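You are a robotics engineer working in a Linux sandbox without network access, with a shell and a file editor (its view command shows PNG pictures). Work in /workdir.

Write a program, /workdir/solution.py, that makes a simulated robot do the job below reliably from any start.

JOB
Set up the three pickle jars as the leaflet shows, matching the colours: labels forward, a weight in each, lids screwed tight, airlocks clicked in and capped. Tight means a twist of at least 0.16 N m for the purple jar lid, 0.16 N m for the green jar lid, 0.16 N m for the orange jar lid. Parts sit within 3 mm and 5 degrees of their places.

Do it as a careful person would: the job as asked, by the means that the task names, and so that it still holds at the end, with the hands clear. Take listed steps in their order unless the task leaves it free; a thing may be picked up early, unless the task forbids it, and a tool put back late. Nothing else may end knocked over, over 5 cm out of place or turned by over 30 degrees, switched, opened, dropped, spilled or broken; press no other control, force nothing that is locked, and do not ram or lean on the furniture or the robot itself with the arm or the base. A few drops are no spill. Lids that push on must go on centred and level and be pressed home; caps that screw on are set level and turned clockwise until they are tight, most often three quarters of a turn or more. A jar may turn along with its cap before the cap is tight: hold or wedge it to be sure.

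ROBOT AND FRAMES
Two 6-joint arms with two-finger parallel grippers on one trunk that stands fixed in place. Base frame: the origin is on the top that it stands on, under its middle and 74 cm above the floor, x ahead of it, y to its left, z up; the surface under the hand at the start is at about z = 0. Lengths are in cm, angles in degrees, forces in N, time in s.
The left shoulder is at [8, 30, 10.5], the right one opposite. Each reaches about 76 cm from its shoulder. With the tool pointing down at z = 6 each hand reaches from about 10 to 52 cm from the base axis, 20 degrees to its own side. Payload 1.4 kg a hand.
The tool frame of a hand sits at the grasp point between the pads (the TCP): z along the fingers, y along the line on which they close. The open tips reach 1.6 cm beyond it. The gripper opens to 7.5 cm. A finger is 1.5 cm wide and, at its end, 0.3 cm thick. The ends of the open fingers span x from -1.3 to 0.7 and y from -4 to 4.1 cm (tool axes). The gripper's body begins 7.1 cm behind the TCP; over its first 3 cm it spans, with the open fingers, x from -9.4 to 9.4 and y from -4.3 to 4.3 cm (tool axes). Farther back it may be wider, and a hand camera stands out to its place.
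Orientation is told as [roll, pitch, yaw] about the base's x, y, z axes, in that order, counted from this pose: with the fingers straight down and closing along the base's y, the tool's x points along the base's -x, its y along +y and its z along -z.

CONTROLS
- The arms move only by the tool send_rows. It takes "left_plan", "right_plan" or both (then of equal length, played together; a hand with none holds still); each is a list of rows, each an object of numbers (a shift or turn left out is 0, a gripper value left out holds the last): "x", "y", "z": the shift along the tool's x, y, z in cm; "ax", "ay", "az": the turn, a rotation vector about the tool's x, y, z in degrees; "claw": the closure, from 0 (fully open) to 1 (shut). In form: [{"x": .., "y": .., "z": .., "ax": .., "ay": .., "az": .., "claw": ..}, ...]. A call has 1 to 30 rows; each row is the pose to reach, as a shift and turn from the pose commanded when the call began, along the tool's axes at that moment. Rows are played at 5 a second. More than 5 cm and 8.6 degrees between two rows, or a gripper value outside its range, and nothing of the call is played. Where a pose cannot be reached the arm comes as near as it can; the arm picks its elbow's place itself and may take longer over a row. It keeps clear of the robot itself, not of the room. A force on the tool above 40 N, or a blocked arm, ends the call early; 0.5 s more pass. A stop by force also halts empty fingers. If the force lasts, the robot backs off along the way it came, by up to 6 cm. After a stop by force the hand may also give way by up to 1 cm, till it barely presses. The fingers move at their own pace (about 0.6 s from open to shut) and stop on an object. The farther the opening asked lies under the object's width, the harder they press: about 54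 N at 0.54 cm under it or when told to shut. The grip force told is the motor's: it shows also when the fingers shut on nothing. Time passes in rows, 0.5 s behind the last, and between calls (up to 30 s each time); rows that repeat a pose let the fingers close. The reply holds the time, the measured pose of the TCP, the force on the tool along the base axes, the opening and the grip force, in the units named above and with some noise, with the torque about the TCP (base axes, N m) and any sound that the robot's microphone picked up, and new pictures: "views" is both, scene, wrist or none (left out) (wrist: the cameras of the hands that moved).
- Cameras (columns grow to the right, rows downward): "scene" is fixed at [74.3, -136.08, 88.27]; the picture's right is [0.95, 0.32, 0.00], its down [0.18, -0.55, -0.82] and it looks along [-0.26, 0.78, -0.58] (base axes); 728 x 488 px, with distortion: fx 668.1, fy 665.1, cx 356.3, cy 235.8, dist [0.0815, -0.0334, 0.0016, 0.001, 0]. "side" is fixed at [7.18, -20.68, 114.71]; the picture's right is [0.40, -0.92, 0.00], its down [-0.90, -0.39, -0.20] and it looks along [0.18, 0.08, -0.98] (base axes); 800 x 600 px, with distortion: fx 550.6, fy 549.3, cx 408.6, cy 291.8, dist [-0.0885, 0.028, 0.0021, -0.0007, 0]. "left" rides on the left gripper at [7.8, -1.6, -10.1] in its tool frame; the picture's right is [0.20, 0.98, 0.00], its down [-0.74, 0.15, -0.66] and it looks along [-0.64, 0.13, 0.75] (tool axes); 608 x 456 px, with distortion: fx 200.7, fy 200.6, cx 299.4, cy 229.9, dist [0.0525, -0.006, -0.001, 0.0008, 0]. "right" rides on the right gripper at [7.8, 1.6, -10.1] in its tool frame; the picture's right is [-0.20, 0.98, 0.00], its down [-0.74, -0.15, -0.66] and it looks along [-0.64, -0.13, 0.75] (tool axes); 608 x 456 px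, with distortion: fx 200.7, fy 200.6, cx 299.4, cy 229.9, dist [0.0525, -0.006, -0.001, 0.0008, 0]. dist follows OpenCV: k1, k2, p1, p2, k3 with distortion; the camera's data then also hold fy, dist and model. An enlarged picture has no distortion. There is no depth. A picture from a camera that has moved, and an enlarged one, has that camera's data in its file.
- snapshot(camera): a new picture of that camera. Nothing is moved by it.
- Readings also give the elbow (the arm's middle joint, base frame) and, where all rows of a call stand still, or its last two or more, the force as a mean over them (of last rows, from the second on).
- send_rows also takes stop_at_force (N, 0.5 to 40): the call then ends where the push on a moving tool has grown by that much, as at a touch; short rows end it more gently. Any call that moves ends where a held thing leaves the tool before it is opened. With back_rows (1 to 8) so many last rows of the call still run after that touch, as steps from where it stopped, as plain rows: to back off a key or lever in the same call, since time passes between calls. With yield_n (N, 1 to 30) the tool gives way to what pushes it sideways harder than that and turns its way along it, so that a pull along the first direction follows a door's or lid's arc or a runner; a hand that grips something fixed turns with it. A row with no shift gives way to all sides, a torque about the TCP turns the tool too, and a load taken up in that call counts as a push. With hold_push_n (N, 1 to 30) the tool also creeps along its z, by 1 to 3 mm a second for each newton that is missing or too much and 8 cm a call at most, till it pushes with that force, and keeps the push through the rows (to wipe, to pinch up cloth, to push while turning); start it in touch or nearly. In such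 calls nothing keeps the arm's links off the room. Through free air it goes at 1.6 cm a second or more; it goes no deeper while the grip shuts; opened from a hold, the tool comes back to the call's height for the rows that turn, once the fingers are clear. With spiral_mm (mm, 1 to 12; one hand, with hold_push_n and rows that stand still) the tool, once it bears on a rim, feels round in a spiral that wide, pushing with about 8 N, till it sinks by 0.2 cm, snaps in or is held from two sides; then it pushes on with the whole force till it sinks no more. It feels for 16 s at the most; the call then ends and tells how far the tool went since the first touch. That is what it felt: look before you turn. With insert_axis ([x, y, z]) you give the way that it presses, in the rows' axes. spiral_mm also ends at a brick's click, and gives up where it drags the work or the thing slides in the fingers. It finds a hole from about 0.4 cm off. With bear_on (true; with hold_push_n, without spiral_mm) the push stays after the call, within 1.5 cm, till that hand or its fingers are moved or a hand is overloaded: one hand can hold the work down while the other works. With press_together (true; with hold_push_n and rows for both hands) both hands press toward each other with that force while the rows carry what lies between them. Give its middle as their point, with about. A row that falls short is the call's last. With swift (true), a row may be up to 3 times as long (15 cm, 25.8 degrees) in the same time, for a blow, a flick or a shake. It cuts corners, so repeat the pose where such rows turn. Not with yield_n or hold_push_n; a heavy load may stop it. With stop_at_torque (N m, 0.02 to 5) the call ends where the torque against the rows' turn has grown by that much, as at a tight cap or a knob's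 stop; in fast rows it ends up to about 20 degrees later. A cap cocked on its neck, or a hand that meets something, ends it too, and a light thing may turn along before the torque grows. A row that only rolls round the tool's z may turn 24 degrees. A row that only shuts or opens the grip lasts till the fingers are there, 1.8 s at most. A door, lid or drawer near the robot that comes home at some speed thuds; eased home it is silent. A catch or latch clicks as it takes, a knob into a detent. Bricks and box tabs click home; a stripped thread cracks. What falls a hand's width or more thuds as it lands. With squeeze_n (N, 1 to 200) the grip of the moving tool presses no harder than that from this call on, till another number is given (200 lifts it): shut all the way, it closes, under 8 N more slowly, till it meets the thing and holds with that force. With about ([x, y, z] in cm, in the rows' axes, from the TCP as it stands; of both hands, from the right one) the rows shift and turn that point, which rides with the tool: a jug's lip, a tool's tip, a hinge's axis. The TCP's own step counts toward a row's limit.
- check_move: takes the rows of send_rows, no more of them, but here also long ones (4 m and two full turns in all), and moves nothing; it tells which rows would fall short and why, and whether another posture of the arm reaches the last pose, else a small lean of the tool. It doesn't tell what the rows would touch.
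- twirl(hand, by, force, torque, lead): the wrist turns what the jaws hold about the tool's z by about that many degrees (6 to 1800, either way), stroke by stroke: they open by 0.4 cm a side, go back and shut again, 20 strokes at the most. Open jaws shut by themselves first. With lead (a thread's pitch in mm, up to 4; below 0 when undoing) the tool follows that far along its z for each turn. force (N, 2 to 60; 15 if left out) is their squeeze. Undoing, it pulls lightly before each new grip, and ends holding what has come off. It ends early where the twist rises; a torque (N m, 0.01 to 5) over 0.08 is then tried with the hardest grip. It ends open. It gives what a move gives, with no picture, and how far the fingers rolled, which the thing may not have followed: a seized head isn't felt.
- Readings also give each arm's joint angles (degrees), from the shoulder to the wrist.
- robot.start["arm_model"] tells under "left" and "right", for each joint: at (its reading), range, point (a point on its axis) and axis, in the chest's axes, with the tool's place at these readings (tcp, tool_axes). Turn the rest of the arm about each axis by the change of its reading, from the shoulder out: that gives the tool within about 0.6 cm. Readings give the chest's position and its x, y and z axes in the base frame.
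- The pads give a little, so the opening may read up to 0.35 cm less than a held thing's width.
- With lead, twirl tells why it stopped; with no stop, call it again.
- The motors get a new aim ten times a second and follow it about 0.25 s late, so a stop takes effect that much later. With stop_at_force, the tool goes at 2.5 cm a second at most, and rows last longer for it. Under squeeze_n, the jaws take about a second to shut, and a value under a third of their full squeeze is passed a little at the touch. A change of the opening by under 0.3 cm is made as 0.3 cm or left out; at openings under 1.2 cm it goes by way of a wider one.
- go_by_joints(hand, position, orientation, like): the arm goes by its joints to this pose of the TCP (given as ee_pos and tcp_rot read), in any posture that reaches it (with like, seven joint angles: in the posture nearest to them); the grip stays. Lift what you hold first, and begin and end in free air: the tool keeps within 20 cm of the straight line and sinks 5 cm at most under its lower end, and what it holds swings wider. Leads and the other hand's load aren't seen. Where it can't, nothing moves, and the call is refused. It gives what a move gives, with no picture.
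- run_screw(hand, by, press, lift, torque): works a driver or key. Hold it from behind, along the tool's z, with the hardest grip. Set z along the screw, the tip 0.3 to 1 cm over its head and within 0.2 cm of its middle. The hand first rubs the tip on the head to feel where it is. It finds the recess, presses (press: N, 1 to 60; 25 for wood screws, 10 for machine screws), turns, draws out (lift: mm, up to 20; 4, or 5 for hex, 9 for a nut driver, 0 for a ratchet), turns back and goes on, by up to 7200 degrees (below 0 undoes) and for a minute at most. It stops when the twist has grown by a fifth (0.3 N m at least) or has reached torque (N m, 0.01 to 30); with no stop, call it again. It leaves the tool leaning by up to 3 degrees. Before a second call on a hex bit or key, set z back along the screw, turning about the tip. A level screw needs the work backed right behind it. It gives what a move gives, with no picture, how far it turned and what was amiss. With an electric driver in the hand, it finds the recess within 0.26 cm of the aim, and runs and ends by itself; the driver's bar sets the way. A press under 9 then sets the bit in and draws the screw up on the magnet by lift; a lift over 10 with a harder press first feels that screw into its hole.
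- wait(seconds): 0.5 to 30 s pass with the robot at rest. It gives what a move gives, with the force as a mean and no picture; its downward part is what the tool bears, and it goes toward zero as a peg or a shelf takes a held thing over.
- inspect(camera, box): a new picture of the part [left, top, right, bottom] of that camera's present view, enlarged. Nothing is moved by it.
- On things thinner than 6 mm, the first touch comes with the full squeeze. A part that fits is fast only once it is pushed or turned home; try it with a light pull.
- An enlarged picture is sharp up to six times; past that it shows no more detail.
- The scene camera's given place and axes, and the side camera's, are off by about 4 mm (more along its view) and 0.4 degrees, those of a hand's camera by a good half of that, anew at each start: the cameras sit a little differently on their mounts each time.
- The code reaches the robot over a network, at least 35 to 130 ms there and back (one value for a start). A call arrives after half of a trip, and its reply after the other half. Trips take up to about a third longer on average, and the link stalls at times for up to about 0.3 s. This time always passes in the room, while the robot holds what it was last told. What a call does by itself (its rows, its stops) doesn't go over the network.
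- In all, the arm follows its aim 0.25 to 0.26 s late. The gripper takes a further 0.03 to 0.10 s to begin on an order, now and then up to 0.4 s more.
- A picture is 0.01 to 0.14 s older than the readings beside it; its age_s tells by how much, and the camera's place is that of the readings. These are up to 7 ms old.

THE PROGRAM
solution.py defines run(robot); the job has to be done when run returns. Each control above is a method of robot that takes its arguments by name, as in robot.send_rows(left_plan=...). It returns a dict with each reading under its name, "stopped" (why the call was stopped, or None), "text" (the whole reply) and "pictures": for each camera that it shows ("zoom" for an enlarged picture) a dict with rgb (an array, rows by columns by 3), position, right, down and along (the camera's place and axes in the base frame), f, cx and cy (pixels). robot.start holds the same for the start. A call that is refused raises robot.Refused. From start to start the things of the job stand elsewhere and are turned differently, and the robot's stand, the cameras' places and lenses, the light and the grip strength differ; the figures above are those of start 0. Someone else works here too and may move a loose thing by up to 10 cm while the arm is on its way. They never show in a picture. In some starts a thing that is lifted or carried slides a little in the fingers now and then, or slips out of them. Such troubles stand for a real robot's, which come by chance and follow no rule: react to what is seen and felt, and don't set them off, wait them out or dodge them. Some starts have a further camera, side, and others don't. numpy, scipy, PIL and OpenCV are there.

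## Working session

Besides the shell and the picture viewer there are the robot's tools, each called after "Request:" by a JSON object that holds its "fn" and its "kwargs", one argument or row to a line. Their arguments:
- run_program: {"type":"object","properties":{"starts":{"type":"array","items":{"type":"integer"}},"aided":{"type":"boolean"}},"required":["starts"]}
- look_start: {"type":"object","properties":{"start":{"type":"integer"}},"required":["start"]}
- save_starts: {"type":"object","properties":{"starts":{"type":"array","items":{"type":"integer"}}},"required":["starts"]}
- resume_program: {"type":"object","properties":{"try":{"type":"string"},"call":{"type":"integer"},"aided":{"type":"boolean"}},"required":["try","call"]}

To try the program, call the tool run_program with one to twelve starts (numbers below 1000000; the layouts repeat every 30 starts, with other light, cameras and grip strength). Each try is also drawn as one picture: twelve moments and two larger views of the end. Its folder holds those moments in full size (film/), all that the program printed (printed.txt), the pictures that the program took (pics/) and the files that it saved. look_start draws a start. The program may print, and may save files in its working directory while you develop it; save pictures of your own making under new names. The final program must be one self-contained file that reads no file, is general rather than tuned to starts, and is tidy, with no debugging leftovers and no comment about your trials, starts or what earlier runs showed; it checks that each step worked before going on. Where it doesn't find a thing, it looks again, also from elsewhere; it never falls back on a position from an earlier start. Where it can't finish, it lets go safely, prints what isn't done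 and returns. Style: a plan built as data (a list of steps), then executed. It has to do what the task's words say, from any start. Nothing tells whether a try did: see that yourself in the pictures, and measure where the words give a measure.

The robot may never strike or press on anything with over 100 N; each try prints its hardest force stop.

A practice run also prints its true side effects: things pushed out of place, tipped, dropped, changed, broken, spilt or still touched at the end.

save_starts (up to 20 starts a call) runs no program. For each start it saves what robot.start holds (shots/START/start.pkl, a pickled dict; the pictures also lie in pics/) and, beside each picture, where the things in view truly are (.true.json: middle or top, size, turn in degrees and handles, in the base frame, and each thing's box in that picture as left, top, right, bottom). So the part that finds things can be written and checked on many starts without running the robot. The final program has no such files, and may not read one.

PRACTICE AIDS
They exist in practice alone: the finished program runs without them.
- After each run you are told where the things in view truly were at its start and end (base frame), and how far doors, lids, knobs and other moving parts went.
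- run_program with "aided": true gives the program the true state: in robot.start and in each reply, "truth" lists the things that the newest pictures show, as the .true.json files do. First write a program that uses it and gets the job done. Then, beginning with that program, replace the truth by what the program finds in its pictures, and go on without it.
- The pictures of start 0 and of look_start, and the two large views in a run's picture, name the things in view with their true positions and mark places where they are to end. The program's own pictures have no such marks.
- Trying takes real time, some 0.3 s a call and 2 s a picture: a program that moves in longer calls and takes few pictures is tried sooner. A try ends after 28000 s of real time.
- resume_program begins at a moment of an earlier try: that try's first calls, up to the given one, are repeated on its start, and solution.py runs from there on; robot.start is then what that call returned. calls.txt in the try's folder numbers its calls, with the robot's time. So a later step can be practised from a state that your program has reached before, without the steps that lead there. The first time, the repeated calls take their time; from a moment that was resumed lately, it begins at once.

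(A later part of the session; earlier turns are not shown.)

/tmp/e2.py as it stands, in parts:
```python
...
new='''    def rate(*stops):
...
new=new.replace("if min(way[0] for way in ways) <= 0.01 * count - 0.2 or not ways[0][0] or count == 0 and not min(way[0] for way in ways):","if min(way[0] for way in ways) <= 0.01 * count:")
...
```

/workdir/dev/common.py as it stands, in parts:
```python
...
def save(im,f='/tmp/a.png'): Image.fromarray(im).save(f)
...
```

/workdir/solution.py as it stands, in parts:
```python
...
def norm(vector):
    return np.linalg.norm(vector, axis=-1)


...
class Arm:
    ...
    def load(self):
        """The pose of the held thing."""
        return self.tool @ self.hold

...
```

Request:
{"fn": "run_program", "kwargs": {
  "starts": [224,225,226,227,228,229,230,231,232,233,234,235]
}}

```text
start 224: the program ran to its end; ended at 1600 s after 989 calls; force stops 0; side effects: none; picture: runs/057_start224/film.png
truly, at the start (base frame, cm): jar of cabbage middle [58.3, 25.4, 4.7], turned -58.0 degrees; pickle weight middle [43.5, -9.3, 1.2], turned -179.0 degrees; airlock cap middle [42.3, -20.1, 0.8], turned 168.0 degrees; jar of beans middle [39.5, 15.5, 4.7], turned -3.0 degrees; pickle weight middle [19.1, -39.6, 1.2], turned -83.0 degrees; airlock cap middle [13.5, -56.5, 0.8], turned -131.0 degrees; jar of carrots middle [21.4, -17.5, 4.7], turned 123.0 degrees; pickle weight middle [26.3, -37.7, 1.2], turned -75.0 degrees; airlock cap middle [25.1, -55.3, 0.8], turned 33.0 degrees; purple jar lid middle [47.8, -1.5, 1.2], turned -140.0 degrees; purple airlock middle [25.4, -47.0, 1.5], turned 2.0 degrees; green jar lid middle [32.2, 33.2, 1.2], turned 82.0 degrees; green airlock middle [35.6, -31.6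, 1.5], turned 80.0 degrees; orange jar lid middle [38.8, 5.5, 1.2], turned -2.0 degrees; orange airlock middle [45.2, -41.3, 1.5], turned -30.0 degrees; airlock stand middle [37.5, -45.5, 0.9], turned -90.0 degrees
truly, at the end (base frame, cm): jar of cabbage middle [32.0, -5.0, 5.5], turned -90.0 degrees; airlock cap middle [32.0, -25.0, 16.5], turned 107.0 degrees; jar of beans middle [32.0, -15.0, 5.5], turned -89.0 degrees; airlock cap middle [32.0, -15.1, 16.5], turned -28.0 degrees; jar of carrots middle [32.0, -25.0, 5.5], turned -91.0 degrees; airlock cap middle [32.0, -4.9, 16.5], turned 122.0 degrees; purple jar lid middle [32.0, -5.0, 10.0], turned -140.0 degrees; purple airlock middle [32.0, -5.0, 13.7], turned -159.0 degrees; green jar lid middle [32.0, -15.0, 10.0], turned 21.0 degrees; green airlock middle [32.0, -15.0, 13.7], turned -120.0 degrees; orange jar lid middle [32.0, -25.0, 10.0], turned -23.0 degrees; orange airlock middle [32.0, -25.0, 13.7], turned 106.0 degrees; airlock stand middle [37.5, -45.6, 0.9], turned -90.0 degrees
Trying anew, because the weight is no longer where it was.
The three jars are set up.

start 225: the program ran to its end; ended at 1574 s after 1016 calls; force stops 0; side effects: none; picture: runs/057_start225/film.png
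truly, at the start (base frame, cm): jar of cabbage middle [28.2, 3.2, 4.7], turned -115.0 degrees; pickle weight middle [63.2, -40.5, 1.2], turned -179.0 degrees; airlock cap middle [34.3, -23.7, 0.8], turned -119.0 degrees; jar of beans middle [15.0, 1.3, 4.7], turned 111.0 degrees; pickle weight middle [23.5, -31.2, 1.2], turned -174.0 degrees; airlock cap middle [55.2, -33.0, 0.8], turned 113.0 degrees; jar of carrots middle [20.2, -14.3, 4.7], turned 8.0 degrees; pickle weight middle [58.2, -57.2, 1.2], turned -104.0 degrees; airlock cap middle [66.0, -24.5, 0.8], turned 141.0 degrees; purple jar lid middle [34.1, 21.1, 1.2], turned -19.0 degrees; purple airlock middle [59.7, -15.4, 1.5], turned -164.0 degrees; green jar lid middle [26.0, 25.7, 1.2], turned 146.0 degrees; green airlock middle [73.3, -27.6, 1.5], turned 27.0 degrees; orange jar lid middle [51.4, -10.0, 1.2], turned -42.0 degrees; orange airlock middle [39.5, -31.4, 1.5], turned 160.0 degrees; airlock stand middle [65.8, -33.9, 0.9], turned -45.0 degrees
truly, at the end (base frame, cm): jar of cabbage middle [33.2, -9.2, 5.5], turned -46.0 degrees; pickle weight middle [47.3, -23.4, 8.4], turned -154.0 degrees; airlock cap middle [40.2, -16.2, 16.5], turned -144.0 degrees; jar of beans middle [40.2, -16.3, 5.5], turned -45.0 degrees; pickle weight middle [33.2, -9.2, 8.4], turned 161.0 degrees; airlock cap middle [47.4, -23.2, 16.5], turned 118.0 degrees; jar of carrots middle [47.3, -23.3, 5.5], turned -45.0 degrees; pickle weight middle [40.1, -16.3, 8.4], turned -48.0 degrees; airlock cap middle [33.2, -9.2, 16.5], turned 155.0 degrees; purple jar lid middle [33.2, -9.2, 10.0], turned -55.0 degrees; purple airlock middle [33.2, -9.2, 13.7], turned -176.0 degrees; green jar lid middle [40.2, -16.3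, 10.0], turned 81.0 degrees; green airlock middle [40.2, -16.3, 13.7], turned -103.0 degrees; orange jar lid middle [47.3, -23.3, 10.0], turned -37.0 degrees; orange airlock middle [47.3, -23.3, 13.7], turned -107.0 degrees; airlock stand middle [65.8, -33.9, 0.9], turned -45.0 degrees
The three jars are set up.

start 226: the program ran to its end; ended at 1748 s after 1068 calls; force stops 0; side effects: none; picture: runs/057_start226/film.png
truly, at the start (base frame, cm): jar of cabbage middle [13.2, 5.0, 4.7], turned 95.0 degrees; pickle weight middle [80.7, -26.8, 1.2], turned 84.0 degrees; airlock cap middle [32.2, -37.4, 0.8], turned -7.0 degrees; jar of beans middle [35.6, 18.1, 4.7], turned -48.0 degrees; pickle weight middle [49.0, -51.3, 1.2], turned 14.0 degrees; airlock cap middle [66.3, -24.9, 0.8], turned -132.0 degrees; jar of carrots middle [47.8, -11.6, 4.7], turned 141.0 degrees; pickle weight middle [64.6, -61.1, 1.2], turned 158.0 degrees; airlock cap middle [41.6, -42.1, 0.8], turned 155.0 degrees; purple jar lid middle [21.3, -34.6, 1.2], turned 74.0 degrees; purple airlock middle [55.3, -36.1, 1.5], turned -36.0 degrees; green jar lid middle [22.9, -19.1, 1.2], turned 119.0 degrees; green airlock middle [58.8, -50.3, 1.5], turned -55.0 degrees; orange jar lid middle [29.5, 6.4, 1.2], turned 48.0 degrees; orange airlock middle [58.0, -39.7, 1.9], turned -130.0 degrees; leaflet middle [62.0, 5.1, 13.3], turned -51.0 degrees
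truly, at the end (base frame, cm): jar of cabbage middle [33.2, -16.3, 5.5], turned -46.0 degrees; pickle weight middle [47.4, -30.3, 8.4], turned 90.0 degrees; airlock cap middle [47.4, -30.4, 16.5], turned 8.0 degrees; jar of beans middle [40.3, -23.3, 5.5], turned -45.0 degrees; pickle weight middle [40.3, -23.4, 8.4], turned 49.0 degrees; airlock cap middle [33.2, -16.3, 16.5], turned -113.0 degrees; jar of carrots middle [47.3, -30.3, 5.5], turned -45.0 degrees; pickle weight middle [33.3, -16.5, 8.4], turned -147.0 degrees; airlock cap middle [40.2, -23.4, 16.5], turned -170.0 degrees; purple jar lid middle [33.2, -16.3, 10.0], turned 69.0 degrees; purple airlock middle [33.2, -16.3, 13.7], turned 17.0 degrees; green jar lid middle [40.3, -23.3, 10.0], turned 114.0 degrees; green airlock middle [40.3, -23.3, 13.7], turned -137.0 degrees; orange jar lid middle [47.3, -30.3, 10.0], turned 23.0 degrees; orange airlock middle [47.3, -30.3, 13.7], turned -122.0 degrees
Trying anew, because the weight cannot be made out from this side.
The three jars are set up.

start 227: the program ran to its end; ended at 1813 s after 1156 calls; force stops 0; side effects: none; picture: runs/057_start227/film.png
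truly, at the start (base frame, cm): jar of cabbage middle [19.5, -4.7, 4.7], turned 5.0 degrees; pickle weight middle [69.8, -51.3, 1.2], turned 20.0 degrees; airlock cap middle [50.0, -5.6, 0.8], turned -134.0 degrees; jar of beans middle [34.3, 25.0, 4.7], turned 143.0 degrees; pickle weight middle [38.9, -28.9, 1.2], turned 37.0 degrees; airlock cap middle [45.1, -38.4, 0.8], turned 88.0 degrees; jar of carrots middle [18.1, -22.5, 4.7], turned -162.0 degrees; pickle weight middle [43.0, -52.5, 1.2], turned 27.0 degrees; airlock cap middle [56.2, -53.0, 0.8], turned 19.0 degrees; purple jar lid middle [42.1, 0.1, 1.2], turned 78.0 degrees; purple airlock middle [55.7, -10.7, 1.5], turned 147.0 degrees; green jar lid middle [22.6, 20.2, 1.2], turned 143.0 degrees; green airlock middle [68.7, -21.9, 1.5], turned 112.0 degrees; orange jar lid middle [23.3, 6.6, 1.2], turned -154.0 degrees; orange airlock middle [71.5, -31.4, 1.5], turned 144.0 degrees; airlock stand middle [65.8, -33.9, 0.9], turned -45.0 degrees
truly, at the end (base frame, cm): jar of cabbage middle [33.2, -9.2, 5.5], turned -43.0 degrees; pickle weight middle [33.3, -9.1, 8.4], turned 78.0 degrees; airlock cap middle [40.3, -16.3, 16.5], turned -109.0 degrees; jar of beans middle [40.3, -16.3, 5.5], turned -46.0 degrees; pickle weight middle [40.1, -16.1, 8.4], turned 50.0 degrees; airlock cap middle [47.4, -23.4, 16.5], turned 103.0 degrees; jar of carrots middle [47.4, -23.3, 5.5], turned -43.0 degrees; pickle weight middle [47.3, -23.3, 8.4], turned 63.0 degrees; airlock cap middle [33.3, -9.2, 16.5], turned 84.0 degrees; purple jar lid middle [33.2, -9.2, 10.0], turned 95.0 degrees; purple airlock middle [33.2, -9.2, 13.7], turned 157.0 degrees; green jar lid middle [40.3, -16.3, 10.0], turned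 87.0 degrees; green airlock middle [40.3, -16.3, 13.7], turned -166.0 degrees; orange jar lid middle [47.4, -23.3, 10.0], turned 152.0 degrees; orange airlock middle [47.4, -23.3, 13.7], turned 153.0 degrees; airlock stand middle [66.2, -33.6, 0.9], turned -45.0 degrees
The three jars are set up.

start 228: the program ran to its end; ended at 1818 s after 1115 calls; force stops 0; side effects: none; picture: runs/057_start228/film.png
truly, at the start (base frame, cm): jar of cabbage middle [37.7, -2.5, 4.7], turned -175.0 degrees; pickle weight middle [30.8, -36.5, 1.2], turned -98.0 degrees; airlock cap middle [44.0, -11.1, 0.8], turned 169.0 degrees; jar of beans middle [21.2, -7.8, 4.7], turned -62.0 degrees; pickle weight middle [34.5, -51.5, 1.2], turned -40.0 degrees; airlock cap middle [53.8, -18.2, 0.8], turned 159.0 degrees; jar of carrots middle [22.0, -31.7, 4.7], turned 160.0 degrees; pickle weight middle [40.6, -38.3, 1.2], turned 50.0 degrees; airlock cap middle [64.8, -61.4, 0.8], turned 104.0 degrees; purple jar lid middle [26.5, 8.8, 1.2], turned 133.0 degrees; purple airlock middle [70.2, -31.5, 1.5], turned -108.0 degrees; green jar lid middle [19.4, 18.8, 1.2], turned 140.0 degrees; green airlock middle [53.5, -63.1, 1.5], turned 20.0 degrees; orange jar lid middle [9.9, -5.0, 1.2], turned 87.0 degrees; orange airlock middle [46.3, -45.1, 1.5], turned 153.0 degrees; airlock stand middle [65.8, -41.0, 0.9], turned -45.0 degrees
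truly, at the end (base frame, cm): jar of cabbage middle [33.2, -16.3, 5.5], turned -44.0 degrees; pickle weight middle [40.3, -23.4, 8.4], turned -75.0 degrees; airlock cap middle [40.3, -23.4, 16.5], turned -176.0 degrees; jar of beans middle [40.2, -23.3, 5.5], turned -46.0 degrees; pickle weight middle [47.5, -30.4, 8.4], turned -5.0 degrees; airlock cap middle [47.4, -30.4, 16.5], turned 164.0 degrees; jar of carrots middle [47.4, -30.4, 5.5], turned -44.0 degrees; airlock cap middle [33.1, -16.2, 16.5], turned 148.0 degrees; purple jar lid middle [33.2, -16.3, 10.0], turned 98.0 degrees; purple airlock middle [33.2, -16.3, 13.7], turned 16.0 degrees; green jar lid middle [40.2, -23.3, 10.0], turned 73.0 degrees; green airlock middle [40.2, -23.3, 13.7], turned -125.0 degrees; orange jar lid middle [47.4, -30.4, 10.0], turned 13.0 degrees; orange airlock middle [47.4, -30.4, 13.7], turned -111.0 degrees; airlock stand middle [65.8, -41.0, 0.9], turned -45.0 degrees
Trying anew, because the purple airlock is no longer where it was.
The three jars are set up.

start 229: the program ran to its end; ended at 1709 s after 1079 calls; force stops 0; side effects: none; picture: runs/057_start229/film.png
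truly, at the start (base frame, cm): jar of cabbage middle [27.6, 12.2, 4.7], turned -156.0 degrees; pickle weight middle [34.0, -46.0, 1.2], turned -119.0 degrees; airlock cap middle [28.2, -22.5, 0.8], turned -136.0 degrees; jar of beans middle [41.3, 4.0, 4.7], turned 171.0 degrees; pickle weight middle [49.9, -37.9, 1.2], turned 172.0 degrees; airlock cap middle [40.1, -51.1, 0.8], turned 60.0 degrees; jar of carrots middle [24.3, -14.6, 4.7], turned -74.0 degrees; pickle weight middle [55.7, -44.9, 1.2], turned -132.0 degrees; airlock cap middle [50.0, -49.0, 0.8], turned -172.0 degrees; purple jar lid middle [16.9, 6.1, 1.2], turned -60.0 degrees; purple airlock middle [38.4, -24.6, 1.5], turned 115.0 degrees; green jar lid middle [14.7, -9.4, 1.2], turned 115.0 degrees; green airlock middle [39.5, -4.6, 1.5], turned -49.0 degrees; orange jar lid middle [6.7, 14.3, 1.2], turned 114.0 degrees; orange airlock middle [40.8, -15.9, 4.2], turned -24.0 degrees; leaflet middle [49.9, 22.9, 13.3], turned -44.0 degrees
truly, at the end (base frame, cm): jar of cabbage middle [26.1, -2.1, 5.5], turned -45.0 degrees; airlock cap middle [40.3, -16.1, 16.5], turned -131.0 degrees; jar of beans middle [33.2, -9.1, 5.5], turned -45.0 degrees; airlock cap middle [26.1, -2.1, 16.5], turned 155.0 degrees; jar of carrots middle [40.3, -16.2, 5.5], turned -45.0 degrees; pickle weight middle [40.5, -16.2, 8.4], turned -95.0 degrees; airlock cap middle [33.2, -9.2, 16.5], turned -82.0 degrees; purple jar lid middle [26.1, -2.1, 10.0], turned -96.0 degrees; purple airlock middle [26.1, -2.1, 13.7], turned -138.0 degrees; green jar lid middle [33.2, -9.1, 10.0], turned 100.0 degrees; green airlock middle [33.2, -9.1, 13.7], turned -101.0 degrees; orange jar lid middle [40.3, -16.2, 10.0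], turned 19.0 degrees; orange airlock middle [40.3, -16.2, 13.7], turned -74.0 degrees; leaflet middle [49.9, 22.9, 13.3], turned -44.0 degrees; airlock stand middle [58.7, -26.9, 0.9], turned -45.0 degrees
Trying anew, because the cap does not sit right.
The three jars are set up.

start 230: the program ran to its end; ended at 2006 s after 1219 calls; force stops 0; side effects: none; picture: runs/057_start230/film.png
truly, at the start (base frame, cm): jar of cabbage middle [18.5, -2.8, 4.7], turned 98.0 degrees; pickle weight middle [30.5, -30.7, 1.2], turned -124.0 degrees; airlock cap middle [81.3, -30.2, 0.8], turned -76.0 degrees; jar of beans middle [29.8, 26.2, 4.7], turned 149.0 degrees; pickle weight middle [30.2, -18.1, 1.2], turned -178.0 degrees; airlock cap middle [57.6, -39.9, 0.8], turned 152.0 degrees; jar of carrots middle [42.2, -31.9, 4.7], turned -61.0 degrees; pickle weight middle [33.7, -45.7, 1.2], turned 60.0 degrees; airlock cap middle [64.9, -20.9, 0.8], turned -179.0 degrees; purple jar lid middle [24.7, 15.0, 1.2], turned -179.0 degrees; purple airlock middle [55.3, -28.9, 1.5], turned -17.0 degrees; green jar lid middle [20.7, -20.3, 1.2], turned 75.0 degrees; green airlock middle [56.9, -58.8, 1.5], turned 21.0 degrees; orange jar lid middle [38.9, 3.3, 1.2], turned 48.0 degrees; orange airlock middle [47.9, -47.4, 1.5], turned -134.0 degrees; airlock stand middle [65.8, -33.9, 0.9], turned -45.0 degrees
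truly, at the end (base frame, cm): jar of cabbage middle [33.2, -9.2, 5.5], turned -45.0 degrees; pickle weight middle [40.3, -16.3, 8.4], turned -101.0 degrees; airlock cap middle [47.3, -23.3, 16.5], turned -55.0 degrees; jar of beans middle [40.3, -16.3, 5.5], turned -46.0 degrees; airlock cap middle [40.3, -16.2, 16.5], turned -173.0 degrees; jar of carrots middle [47.3, -23.3, 5.5], turned -45.0 degrees; pickle weight middle [47.3, -23.4, 8.4], turned 95.0 degrees; airlock cap middle [33.2, -9.2, 16.5], turned -133.0 degrees; purple jar lid middle [33.2, -9.2, 10.0], turned 146.0 degrees; purple airlock middle [33.2, -9.2, 13.7], turned -74.0 degrees; green jar lid middle [40.3, -16.3, 10.0], turned 18.0 degrees; green airlock middle [40.3, -16.3, 13.7], turned 118.0 degrees; orange jar lid middle [47.3, -23.3, 10.0], turned 23.0 degrees; orange airlock middle [47.3, -23.3, 13.7], turned 179.0 degrees; airlock stand middle [66.1, -33.6, 0.9], turned -45.0 degrees
Trying anew, because the weight is no longer where it was.
The three jars are set up.

start 231: the program ran to its end; ended at 1670 s after 993 calls; force stops 0; side effects: none; picture: runs/057_start231/film.png
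truly, at the start (base frame, cm): jar of cabbage middle [22.5, 7.9, 4.7], turned -55.0 degrees; pickle weight middle [53.7, -51.7, 1.2], turned 11.0 degrees; airlock cap middle [67.8, -27.9, 0.8], turned 121.0 degrees; jar of beans middle [20.4, -11.7, 4.7], turned 139.0 degrees; pickle weight middle [61.6, -19.1, 1.2], turned 35.0 degrees; airlock cap middle [26.3, -33.2, 0.8], turned -25.0 degrees; jar of carrots middle [43.7, -8.5, 4.7], turned -148.0 degrees; pickle weight middle [55.0, -23.9, 1.2], turned 17.0 degrees; airlock cap middle [58.0, -66.9, 0.8], turned 11.0 degrees; purple jar lid middle [32.8, 0.6, 1.2], turned 167.0 degrees; purple airlock middle [51.5, -40.1, 1.5], turned -77.0 degrees; green jar lid middle [38.9, 14.9, 1.2], turned 147.0 degrees; green airlock middle [63.9, -58.6, 1.5], turned 2.0 degrees; orange jar lid middle [22.3, -23.9, 1.2], turned -167.0 degrees; orange airlock middle [40.6, -38.5, 1.5], turned 155.0 degrees
truly, at the end (base frame, cm): jar of cabbage middle [33.2, -16.3, 5.5], turned -46.0 degrees; pickle weight middle [47.5, -30.4, 8.4], turned 36.0 degrees; airlock cap middle [40.4, -23.3, 16.5], turned 127.0 degrees; jar of beans middle [40.4, -23.3, 5.5], turned -45.0 degrees; pickle weight middle [40.5, -23.4, 8.4], turned 31.0 degrees; airlock cap middle [47.5, -30.3, 16.5], turned 21.0 degrees; jar of carrots middle [47.5, -30.4, 5.5], turned -45.0 degrees; pickle weight middle [33.2, -16.3, 8.4], turned 61.0 degrees; airlock cap middle [33.2, -16.2, 16.5], turned 77.0 degrees; purple jar lid middle [33.2, -16.3, 10.0], turned 139.0 degrees; purple airlock middle [33.2, -16.3, 13.7], turned 44.0 degrees; green jar lid middle [40.4, -23.3, 10.0], turned 101.0 degrees; green airlock middle [40.4, -23.3, 13.7],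 turned -123.0 degrees; orange jar lid middle [47.5, -30.4, 10.0], turned -143.0 degrees; orange airlock middle [47.5, -30.4, 13.7], turned 0.0 degrees; airlock stand middle [65.8, -41.0, 0.9], turned -45.0 degrees
Trying anew, because the orange jar is no longer where it was.
The three jars are set up.

start 232: the program ran to its end; ended at 1711 s after 1057 calls; force stops 0; side effects: none; picture: runs/057_start232/film.png
truly, at the start (base frame, cm): jar of cabbage middle [14.2, -12.7, 4.7], turned 63.0 degrees; pickle weight middle [56.6, -19.9, 1.2], turned -35.0 degrees; airlock cap middle [47.5, -4.6, 0.8], turned 80.0 degrees; jar of beans middle [28.6, 16.7, 4.7], turned 95.0 degrees; pickle weight middle [26.5, -33.4, 1.2], turned -110.0 degrees; airlock cap middle [65.3, -49.8, 0.8], turned 100.0 degrees; jar of carrots middle [30.0, 3.7, 4.7], turned 140.0 degrees; pickle weight middle [70.5, -25.2, 1.2], turned 129.0 degrees; airlock cap middle [55.8, -50.5, 0.8], turned 150.0 degrees; purple jar lid middle [25.0, -23.5, 1.2], turned -78.0 degrees; purple airlock middle [66.5, -21.0, 1.5], turned -78.0 degrees; green jar lid middle [19.0, 1.8, 1.2], turned 155.0 degrees; green airlock middle [51.0, -33.4, 1.5], turned 106.0 degrees; orange jar lid middle [41.1, 1.9, 1.2], turned -62.0 degrees; orange airlock middle [57.3, -12.5, 1.5], turned 43.0 degrees; airlock stand middle [65.8, -33.9, 0.9], turned -45.0 degrees
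truly, at the end (base frame, cm): jar of cabbage middle [33.2, -9.2, 5.5], turned -45.0 degrees; pickle weight middle [40.4, -16.1, 8.4], turned 28.0 degrees; airlock cap middle [47.4, -23.3, 16.5], turned 95.0 degrees; jar of beans middle [40.3, -16.2, 5.5], turned -46.0 degrees; pickle weight middle [47.4, -23.3, 8.4], turned -87.0 degrees; airlock cap middle [33.2, -9.2, 16.5], turned 153.0 degrees; jar of carrots middle [47.4, -23.3, 5.5], turned -46.0 degrees; pickle weight middle [33.3, -9.3, 8.4], turned 155.0 degrees; airlock cap middle [40.3, -16.2, 16.5], turned -165.0 degrees; purple jar lid middle [33.2, -9.2, 10.0], turned -53.0 degrees; purple airlock middle [33.2, -9.2, 13.7], turned 158.0 degrees; green jar lid middle [40.3, -16.2, 10.0], turned 110.0 degrees; green airlock middle [40.3, -16.2, 13.7], turned 114.0 degrees; orange jar lid middle [47.4, -23.3, 10.0], turned -89.0 degrees; orange airlock middle [47.4, -23.3, 13.7], turned -154.0 degrees; airlock stand middle [65.8, -33.9, 0.9], turned -45.0 degrees
The three jars are set up.

start 233: the program ran to its end; ended at 1719 s after 1065 calls; force stops 0; side effects: none; picture: runs/057_start233/film.png
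truly, at the start (base frame, cm): jar of cabbage middle [21.0, -16.1, 4.7], turned -154.0 degrees; pickle weight middle [77.8, -23.3, 1.2], turned -175.0 degrees; airlock cap middle [37.7, -55.5, 0.8], turned 102.0 degrees; jar of beans middle [12.7, -10.7, 4.7], turned 69.0 degrees; pickle weight middle [35.3, -28.8, 1.2], turned 75.0 degrees; airlock cap middle [54.7, -33.1, 0.8], turned 90.0 degrees; jar of carrots middle [42.3, -2.2, 4.7], turned 49.0 degrees; pickle weight middle [54.0, -41.9, 1.2], turned -154.0 degrees; airlock cap middle [43.1, -51.0, 0.8], turned 107.0 degrees; purple jar lid middle [15.9, 3.5, 1.2], turned 42.0 degrees; purple airlock middle [55.6, -20.6, 1.5], turned -77.0 degrees; green jar lid middle [14.9, 22.2, 1.2], turned 24.0 degrees; green airlock middle [42.3, -38.2, 1.5], turned 98.0 degrees; orange jar lid middle [20.5, 12.2, 1.2], turned -49.0 degrees; orange airlock middle [59.4, -57.1, 1.5], turned -108.0 degrees; leaflet middle [64.3, 11.3, 13.3], turned -43.0 degrees
truly, at the end (base frame, cm): jar of cabbage middle [33.2, -9.2, 5.5], turned -46.0 degrees; pickle weight middle [47.3, -23.4, 8.4], turned -152.0 degrees; airlock cap middle [40.4, -16.2, 16.5], turned 169.0 degrees; jar of beans middle [40.3, -16.3, 5.5], turned -46.0 degrees; airlock cap middle [33.2, -9.2, 16.5], turned 125.0 degrees; jar of carrots middle [47.3, -23.3, 5.5], turned -46.0 degrees; pickle weight middle [40.2, -16.4, 8.4], turned -121.0 degrees; airlock cap middle [47.4, -23.3, 16.5], turned 142.0 degrees; purple jar lid middle [33.2, -9.2, 10.0], turned 7.0 degrees; purple airlock middle [33.2, -9.2, 13.7], turned 179.0 degrees; green jar lid middle [40.3, -16.3, 10.0], turned -72.0 degrees; green airlock middle [40.3, -16.3, 13.7], turned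 -121.0 degrees; orange jar lid middle [47.3, -23.3, 10.0], turned -104.0 degrees; orange airlock middle [47.3, -23.3, 13.7], turned 165.0 degrees; airlock stand middle [65.8, -33.9, 0.9], turned -45.0 degrees
Trying anew, because the purple jar is no longer where it was.
The three jars are set up.

start 234: the program ran to its end; ended at 1668 s after 1075 calls; force stops 0; side effects: none; picture: runs/057_start234/film.png
truly, at the start (base frame, cm): jar of cabbage middle [28.5, -30.8, 4.7], turned 18.0 degrees; pickle weight middle [57.2, -37.1, 1.2], turned -65.0 degrees; airlock cap middle [49.2, 0.0, 0.8], turned 111.0 degrees; jar of beans middle [29.5, 6.9, 4.7], turned -160.0 degrees; pickle weight middle [39.3, -30.2, 1.2], turned 138.0 degrees; airlock cap middle [38.2, -37.9, 0.8], turned -154.0 degrees; jar of carrots middle [32.1, -21.0, 4.7], turned -150.0 degrees; pickle weight middle [47.8, -38.8, 1.2], turned 46.0 degrees; airlock cap middle [72.0, -51.8, 0.8], turned 31.0 degrees; purple jar lid middle [41.8, 3.9, 1.2], turned 32.0 degrees; purple airlock middle [48.2, -50.7, 1.5], turned 170.0 degrees; green jar lid middle [11.6, -1.2, 1.2], turned 124.0 degrees; green airlock middle [64.7, -17.4, 1.5], turned 163.0 degrees; orange jar lid middle [44.1, 19.4, 1.2], turned 158.0 degrees; orange airlock middle [57.3, -22.1, 1.5], turned 156.0 degrees; airlock stand middle [69.3, -37.5, 0.9], turned -45.0 degrees
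truly, at the end (base frame, cm): jar of cabbage middle [36.8, -12.7, 5.5], turned -45.0 degrees; pickle weight middle [44.0, -19.8, 8.4], turned -40.0 degrees; airlock cap middle [36.8, -12.6, 16.5], turned 106.0 degrees; jar of beans middle [43.8, -19.8, 5.5], turned -45.0 degrees; pickle weight middle [50.8, -26.8, 8.4], turned 142.0 degrees; airlock cap middle [50.9, -26.9, 16.5], turned -129.0 degrees; jar of carrots middle [50.8, -26.8, 5.5], turned -45.0 degrees; pickle weight middle [36.8, -12.8, 8.4], turned 81.0 degrees; airlock cap middle [43.8, -19.8, 16.5], turned 48.0 degrees; purple jar lid middle [36.8, -12.7, 10.0], turned 25.0 degrees; purple airlock middle [36.8, -12.7, 13.7], turned 153.0 degrees; green jar lid middle [43.8, -19.8, 10.0], turned -15.0 degrees; green airlock middle [43.8, -19.8, 13.7], turned 146.0 degrees; orange jar lid middle [50.8, -26.8, 10.0], turned 99.0 degrees; orange airlock middle [50.8, -26.8, 13.7], turned -164.0 degrees
Trying anew, because the green lid is no longer where it was.
The three jars are set up.

start 235: the program ran to its end; ended at 1910 s after 1225 calls; force stops 0; side effects: none; picture: runs/057_start235/film.png
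truly, at the start (base frame, cm): jar of cabbage middle [15.8, 6.4, 4.7], turned 126.0 degrees; pickle weight middle [51.7, -51.6, 1.2], turned -24.0 degrees; airlock cap middle [39.5, -32.7, 0.8], turned -18.0 degrees; jar of beans middle [36.5, 21.5, 4.7], turned -110.0 degrees; pickle weight middle [27.2, -30.4, 1.2], turned 123.0 degrees; airlock cap middle [51.0, -35.0, 0.8], turned 151.0 degrees; jar of carrots middle [46.5, -5.6, 4.7], turned -29.0 degrees; pickle weight middle [79.0, -30.1, 1.2], turned 57.0 degrees; airlock cap middle [73.4, -46.5, 0.8], turned -115.0 degrees; purple jar lid middle [33.0, -22.0, 1.2], turned 144.0 degrees; purple airlock middle [57.7, -17.8, 1.5], turned 176.0 degrees; green jar lid middle [18.0, -26.0, 1.2], turned -6.0 degrees; green airlock middle [48.2, -21.6, 4.2], turned 9.0 degrees; orange jar lid middle [28.7, 8.4, 1.2], turned -42.0 degrees; orange airlock middle [63.6, -47.2, 1.5], turned 94.0 degrees; airlock stand middle [65.8, -33.9, 0.9], turned -45.0 degrees
truly, at the end (base frame, cm): jar of cabbage middle [33.2, -9.2, 5.5], turned -46.0 degrees; pickle weight middle [40.2, -16.4, 8.4], turned 21.0 degrees; airlock cap middle [33.2, -9.2, 16.5], turned 27.0 degrees; jar of beans middle [40.3, -16.3, 5.5], turned -45.0 degrees; pickle weight middle [33.3, -9.1, 8.4], turned 168.0 degrees; airlock cap middle [47.4, -23.4, 16.5], turned 166.0 degrees; jar of carrots middle [47.3, -23.3, 5.5], turned -44.0 degrees; pickle weight middle [47.3, -23.3, 8.4], turned 41.0 degrees; airlock cap middle [40.2, -16.3, 16.5], turned -84.0 degrees; purple jar lid middle [33.2, -9.2, 10.0], turned 135.0 degrees; purple airlock middle [33.2, -9.2, 13.7], turned 135.0 degrees; green jar lid middle [40.3, -16.3, 10.0], turned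 28.0 degrees; green airlock middle [40.3, -16.3, 13.7], turned -8.0 degrees; orange jar lid middle [47.3, -23.3, 10.0], turned -97.0 degrees; orange airlock middle [47.3, -23.3, 13.7], turned -161.0 degrees; airlock stand middle [65.8, -33.9, 0.9], turned -45.0 degrees
Trying anew, because the right hand is held back.
The three jars are set up.
```

```bash
cd /workdir; cmp solution.py dev/final_056.py && echo "solution.py = tested build"; ls runs/057_start227 runs/057_start227/film; head -c 1500 runs/057_start227/printed.txt; echo; grep -n -i "torque" runs/057_start227/calls.txt | head -8 | cut -c1-260; sed -n 1,3p runs/057_start227/calls.txt | cut -c1-200; cat dev/mont.py
```

```text
solution.py = tested build
runs/057_start227:
calls.txt
film
film.png
pics
printed.txt
solution.py

runs/057_start227/film:
00_0s.png
01_57s.png
02_132s.png
03_242s.png
04_442s.png
05_583s.png
06_770s.png
07_1034s.png
08_1305s.png
09_1485s.png
10_1649s.png
11_1813s.png
The three jars are set up.

1 0.2 s snapshot
2 1.0 s snapshot
3 1.9 s snapshot
import sys
from PIL import Image, ImageDraw
def mont(files,out,cols=3,w=600):
    ims=[Image.open(f).convert('RGB') for f in files]
    h=max(int(i.height*w/i.width) for i in ims)
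    rows=(len(ims)+cols-1)//cols
    W=Image.new('RGB',(cols*w,rows*h))
    for j,(i,f) in enumerate(zip(ims,files)):
        i=i.resize((w,int(i.height*w/i.width)),Image.LANCZOS)
        ImageDraw.Draw(i).text((3,3),f.split('/')[-1],fill=(255,255,0))
        W.paste(i,((j%cols)*w,(j//cols)*h))
    W.save(out)
if __name__=='__main__': mont(sys.argv[4:],sys.argv[1],int(sys.argv[2]),int(sys.argv[3]))
```

View /workdir/runs/057_start227/film.png

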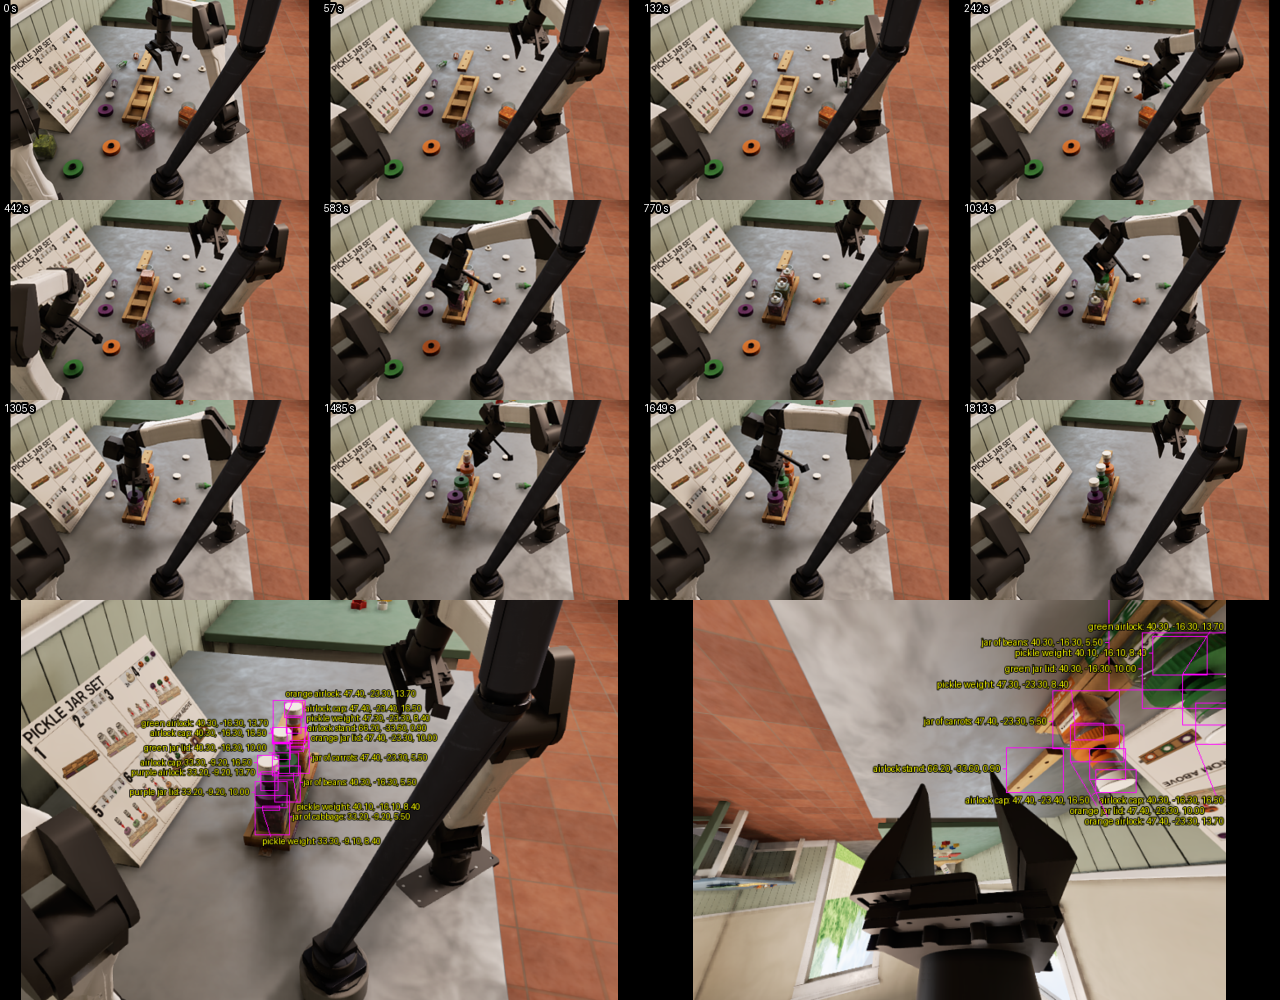

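```bash
cd /workdir; ls -l --time-style=full-iso runs/057_start224/film.png runs/057_start235/film.png | cut -c30-
python dev/mont.py /tmp/end.png 4 480 $(for n in 224 225 226 227 228 229 230 231 232 233 234 235; do ls runs/057_start$n/film/11_*; done)
for n in 224 228 229 230 233; do echo == $n; tail -n 3 runs/057_start$n/calls.txt; done; cat dev/recal.py; ls dev | tr '\n' ' '
```

```text
362 1970-01-01 00:00:00.000000000 +0000 runs/057_start224/film.png
773 1970-01-01 00:00:00.000000000 +0000 runs/057_start235/film.png
== 224
987 1598.7 s send_rows
988 1598.8 s snapshot
989 1599.6 s snapshot
== 228
1113 1817.1 s send_rows
1114 1817.2 s snapshot
1115 1818.0 s snapshot
== 229
1077 1708.0 s send_rows
1078 1708.1 s snapshot
1079 1709.0 s snapshot
== 230
1217 2005.1 s send_rows
1218 2005.2 s snapshot
1219 2006.0 s snapshot
== 233
1063 1717.7 s send_rows
1064 1717.7 s snapshot
1065 1718.5 s snapshot
"""The calibration of a plain run, rebuilt from its pictures."""
import sys,glob,json,pickle
from harness import *
from jars import *
def pic(run,name):
    p=json.load(open(f'/workdir/runs/{run}/pics/{name}.json')); p['rgb']=np.array(Image.open(f'/workdir/runs/{run}/pics/{name}.png').convert('RGB')); return p
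def recal(run,rack0,upto,start):
    C=Calibration({}); C.state[-3:]=rack0; rack=Thing('rack',None,C.rack()); bal={}
    for h in('left','right'):
        p=pic(run,'000_'+h); C.mounts[h]=np.linalg.inv(read_pose(start,h))@camera_pose(start['pictures'][h]); bal[h]=white_balance(p['rgb'])
    names=sorted((os.path.basename(f)[:-4] for f in glob.glob(f'/workdir/runs/{run}/pics/*.png') if f.endswith(('right.png','left.png'))),key=lambda n:int(n.split('_')[0]))
    for n in names:
        k,h=n.split('_')
        if not 0<int(k)<upto: continue
        p=pic(run,n); reading=camera_pose(p)@np.linalg.inv(C.mounts[h]); v=View(p,C.camera(h,reading),bal[h])
        r=C.learn(h,reading,v,rack); rack.pose=C.rack(); print(n,r is not None,end='; ')
    print(C.state); return C,bal
if __name__=='__main__':
    start=pickle.load(open('/workdir/shots/20/start.pkl','rb'))
    C,bal=recal('047_start200',(40.3,-16.27,-45),560,start)
    pickle.dump((C,bal),open('/workdir/dev/cal200.pkl','wb'))
__pycache__ aid.py aided.py aimstat.py aimtest.py anabody.py anabody2.py big.pkl body.py build.sh bundle.py cal200.pkl click.py cocktest.py common.py dbg.py dims.py e1.py e10.py e11.py e12.py e13.py e14.py e15.py e16.py e17.py e18.py e19.py e2.py e20.py e21.py e22.py e3.py e4.py e5.py e6.py e7.py e8.py e9.py errdata.pkl errdata.py errfit.py errfit2.py exp.py final_047.py final_055.py final_056.py full.py harness.py heldtest.py jarfit.py jars.py jref.py kin.py lg.py lg.sh lidaim.py lidaim2.py lidexp.py lowtest.py lowview.py meritstat.py mock.py mockjob.py mockupset.py mont.py necktest.py off.py offc.py offc2.py offc3.py picl.py pole.py pole2.py probe.py probe_body.py probe_click.py probe_top.py prop.py pv.py racklab.py racklab2.py racks.pkl recal.py refit.py rt.py showfit.py slipstat.py sub.py survey_dev.py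 t1.py t122.py t122b.py t122c.py t137.py t142.py t2.py t218.py t219.py t221.py t221b.py t221c.py t221d.py t221e.py t221f.py t222.py t3.py t4.py t5.py t6.py t64.py t_ul.py tcav.py tiltstat.py tmem.py topv.py ul.py undertest.py vis.py vw.py walls.py walls2.py wdrift.py wfit.py wkick.py wrapper_full.py wref.py yaws.pkl yaws.py 
```

View /tmp/end.png

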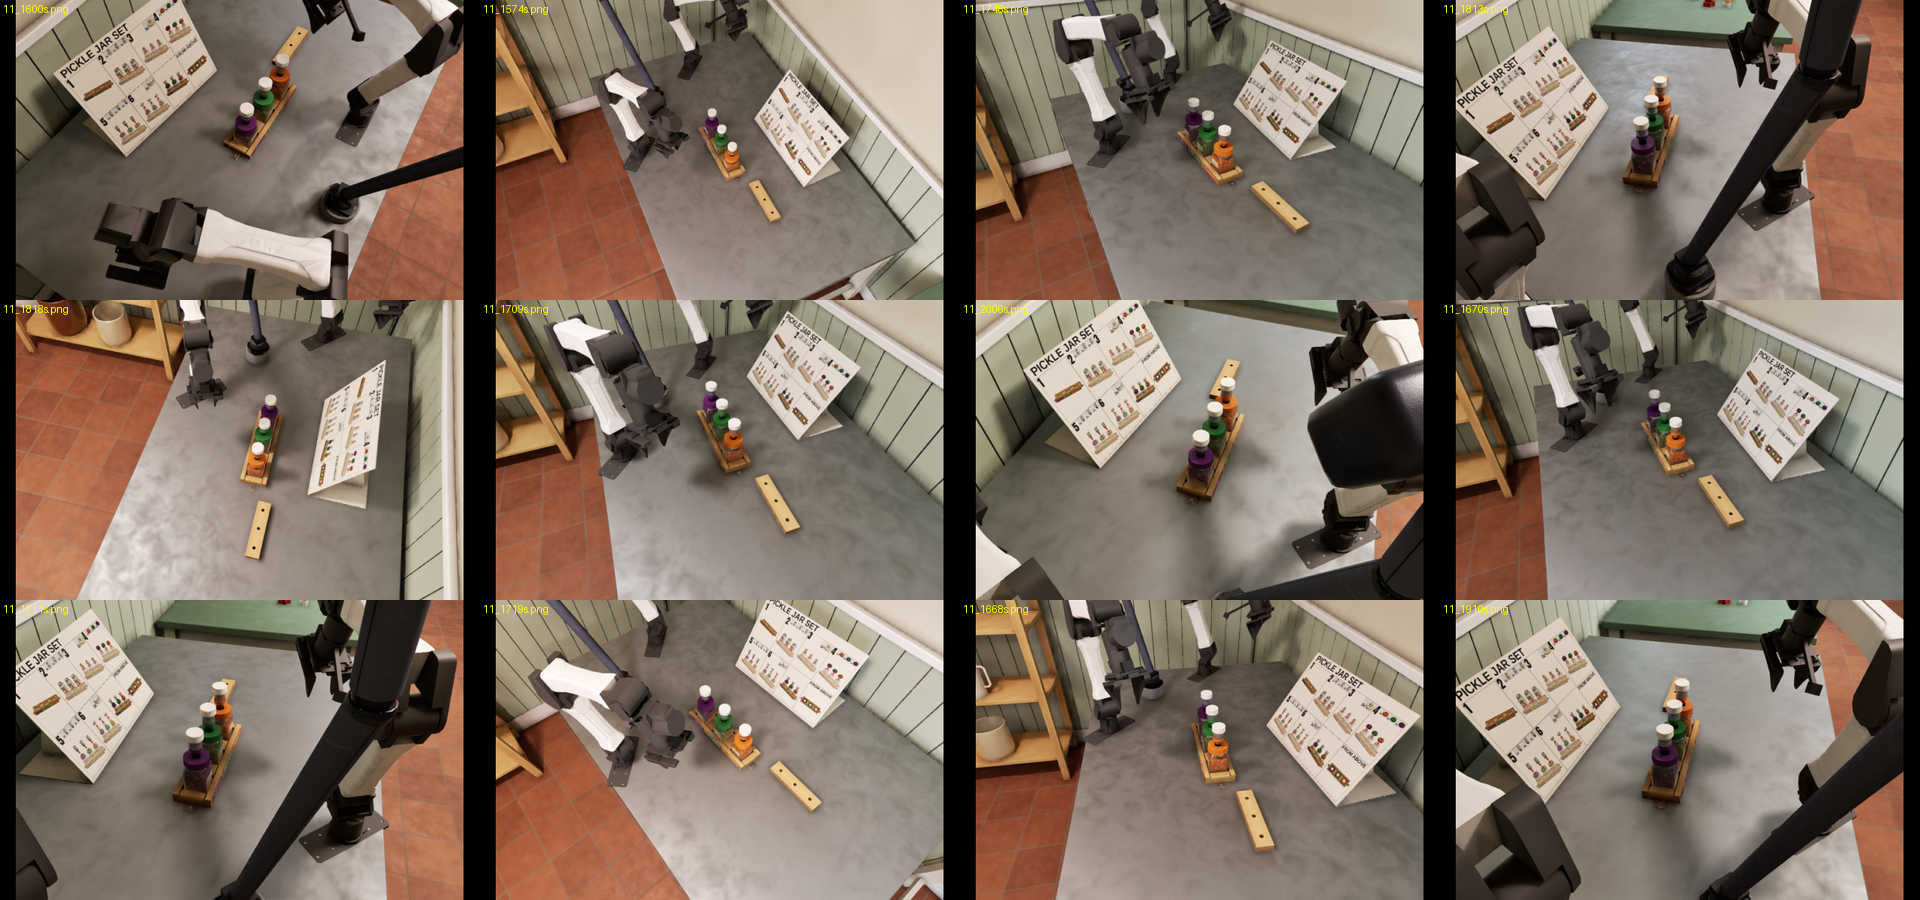

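```bash
cd /workdir/dev; cat > hidden.py <<'EOF'
import glob,json,os,numpy as np
from PIL import Image, ImageDraw
H={224:[(32,-5),(32,-15),(32,-25)],228:[(33.2,-16.3)],229:[(26.1,-2.1),(33.2,-9.1)],230:[(33.2,-9.2)],233:[(33.2,-9.2)]}
tiles=[]
for n,spots in H.items():
    fs=sorted(glob.glob(f'/workdir/runs/057_start{n}/pics/*_zoom.json'),key=lambda f:int(os.path.basename(f).split('_')[0]))
    for s in spots:
        w=np.array([*s,8.4]); hits=[]
        for f in fs[len(fs)//2:]:
            j=json.load(open(f)); p=np.array(j['position']); im=Image.open(f[:-5]+'.png')
            ray=np.array(j['along'])+np.array(j['right'])*(im.width/2-j['cx'])/j['f']+np.array(j['down'])*(im.height/2-j['cy'])/j['f']; ray/=np.linalg.norm(ray)
            d=w-p
            if p[2]<9.5 and np.linalg.norm(d)<24 and np.linalg.norm(np.cross(d,ray))<2.5: hits.append((f,p))
        print(n,s,[(os.path.basename(f)[:-10],p.round(0).tolist()) for f,p in hits[-4:]])
        for f,_ in hits[-2:]:
            im=Image.open(f[:-5]+'.png').convert('RGB').rotate(180).resize((456,342)); ImageDraw.Draw(im).text((4,4),f'{n} {s} {os.path.basename(f)[:-5]}',fill=(255,255,0)); tiles.append(im)
W=Image.new('RGB',(456*4,342*((len(tiles)+3)//4)))
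for i,t in enumerate(tiles): W.paste(t,(456*(i%4),342*(i//4)))
W.save('/tmp/hidden.png')
EOF
python hidden.py
cd /workdir; grep -n -i -E "start[ _]?[0-9]|trial|debug|earlier run|open\(|pickle\.|truth|imwrite|\.save\(" solution.py | head; grep -n "^import\|^from\|print(" solution.py
```

```text
224 (32, -5) []
224 (32, -15) []
224 (32, -25) []
228 (33.2, -16.3) []
229 (26.1, -2.1) []
229 (33.2, -9.1) []
230 (33.2, -9.2) []
233 (33.2, -9.2) []
2564:    def reopen(self, colour):
2586:            self.reopen(colour)
6:import collections
7:import contextlib
8:import functools
9:import itertools
10:import math
11:from dataclasses import dataclass, field, replace
13:import cv2
14:import numpy as np
15:from scipy.spatial import ConvexHull
16:from scipy.spatial.transform import Rotation
2660:                    print(f'Trying anew, because {trouble}.')
2678:                print(f'Stopped, because {trouble}. Not done:', *(text for text, _ in steps[index:]), sep='\n- ')
2692:        print('The three jars are set up.')
2694:        print(*job.flaws.values(), 'The job is not finished.', sep='\n')Traceback (most recent call last):
    fh = fp.fileno()
         ^^^^^^^^^
AttributeError: '_idat' object has no attribute 'fileno'

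During handling of the above exception, another exception occurred:

Traceback (most recent call last):
  File "/workdir/dev/hidden.py", line 19, in <module>
    W.save('/tmp/hidden.png')
    ~~~~~~^^^^^^^^^^^^^^^^^^^
ValueError: cannot write empty image
```

View /tmp/hidden.png

```text
The path /tmp/hidden.png does not exist. Please provide a valid path.
```

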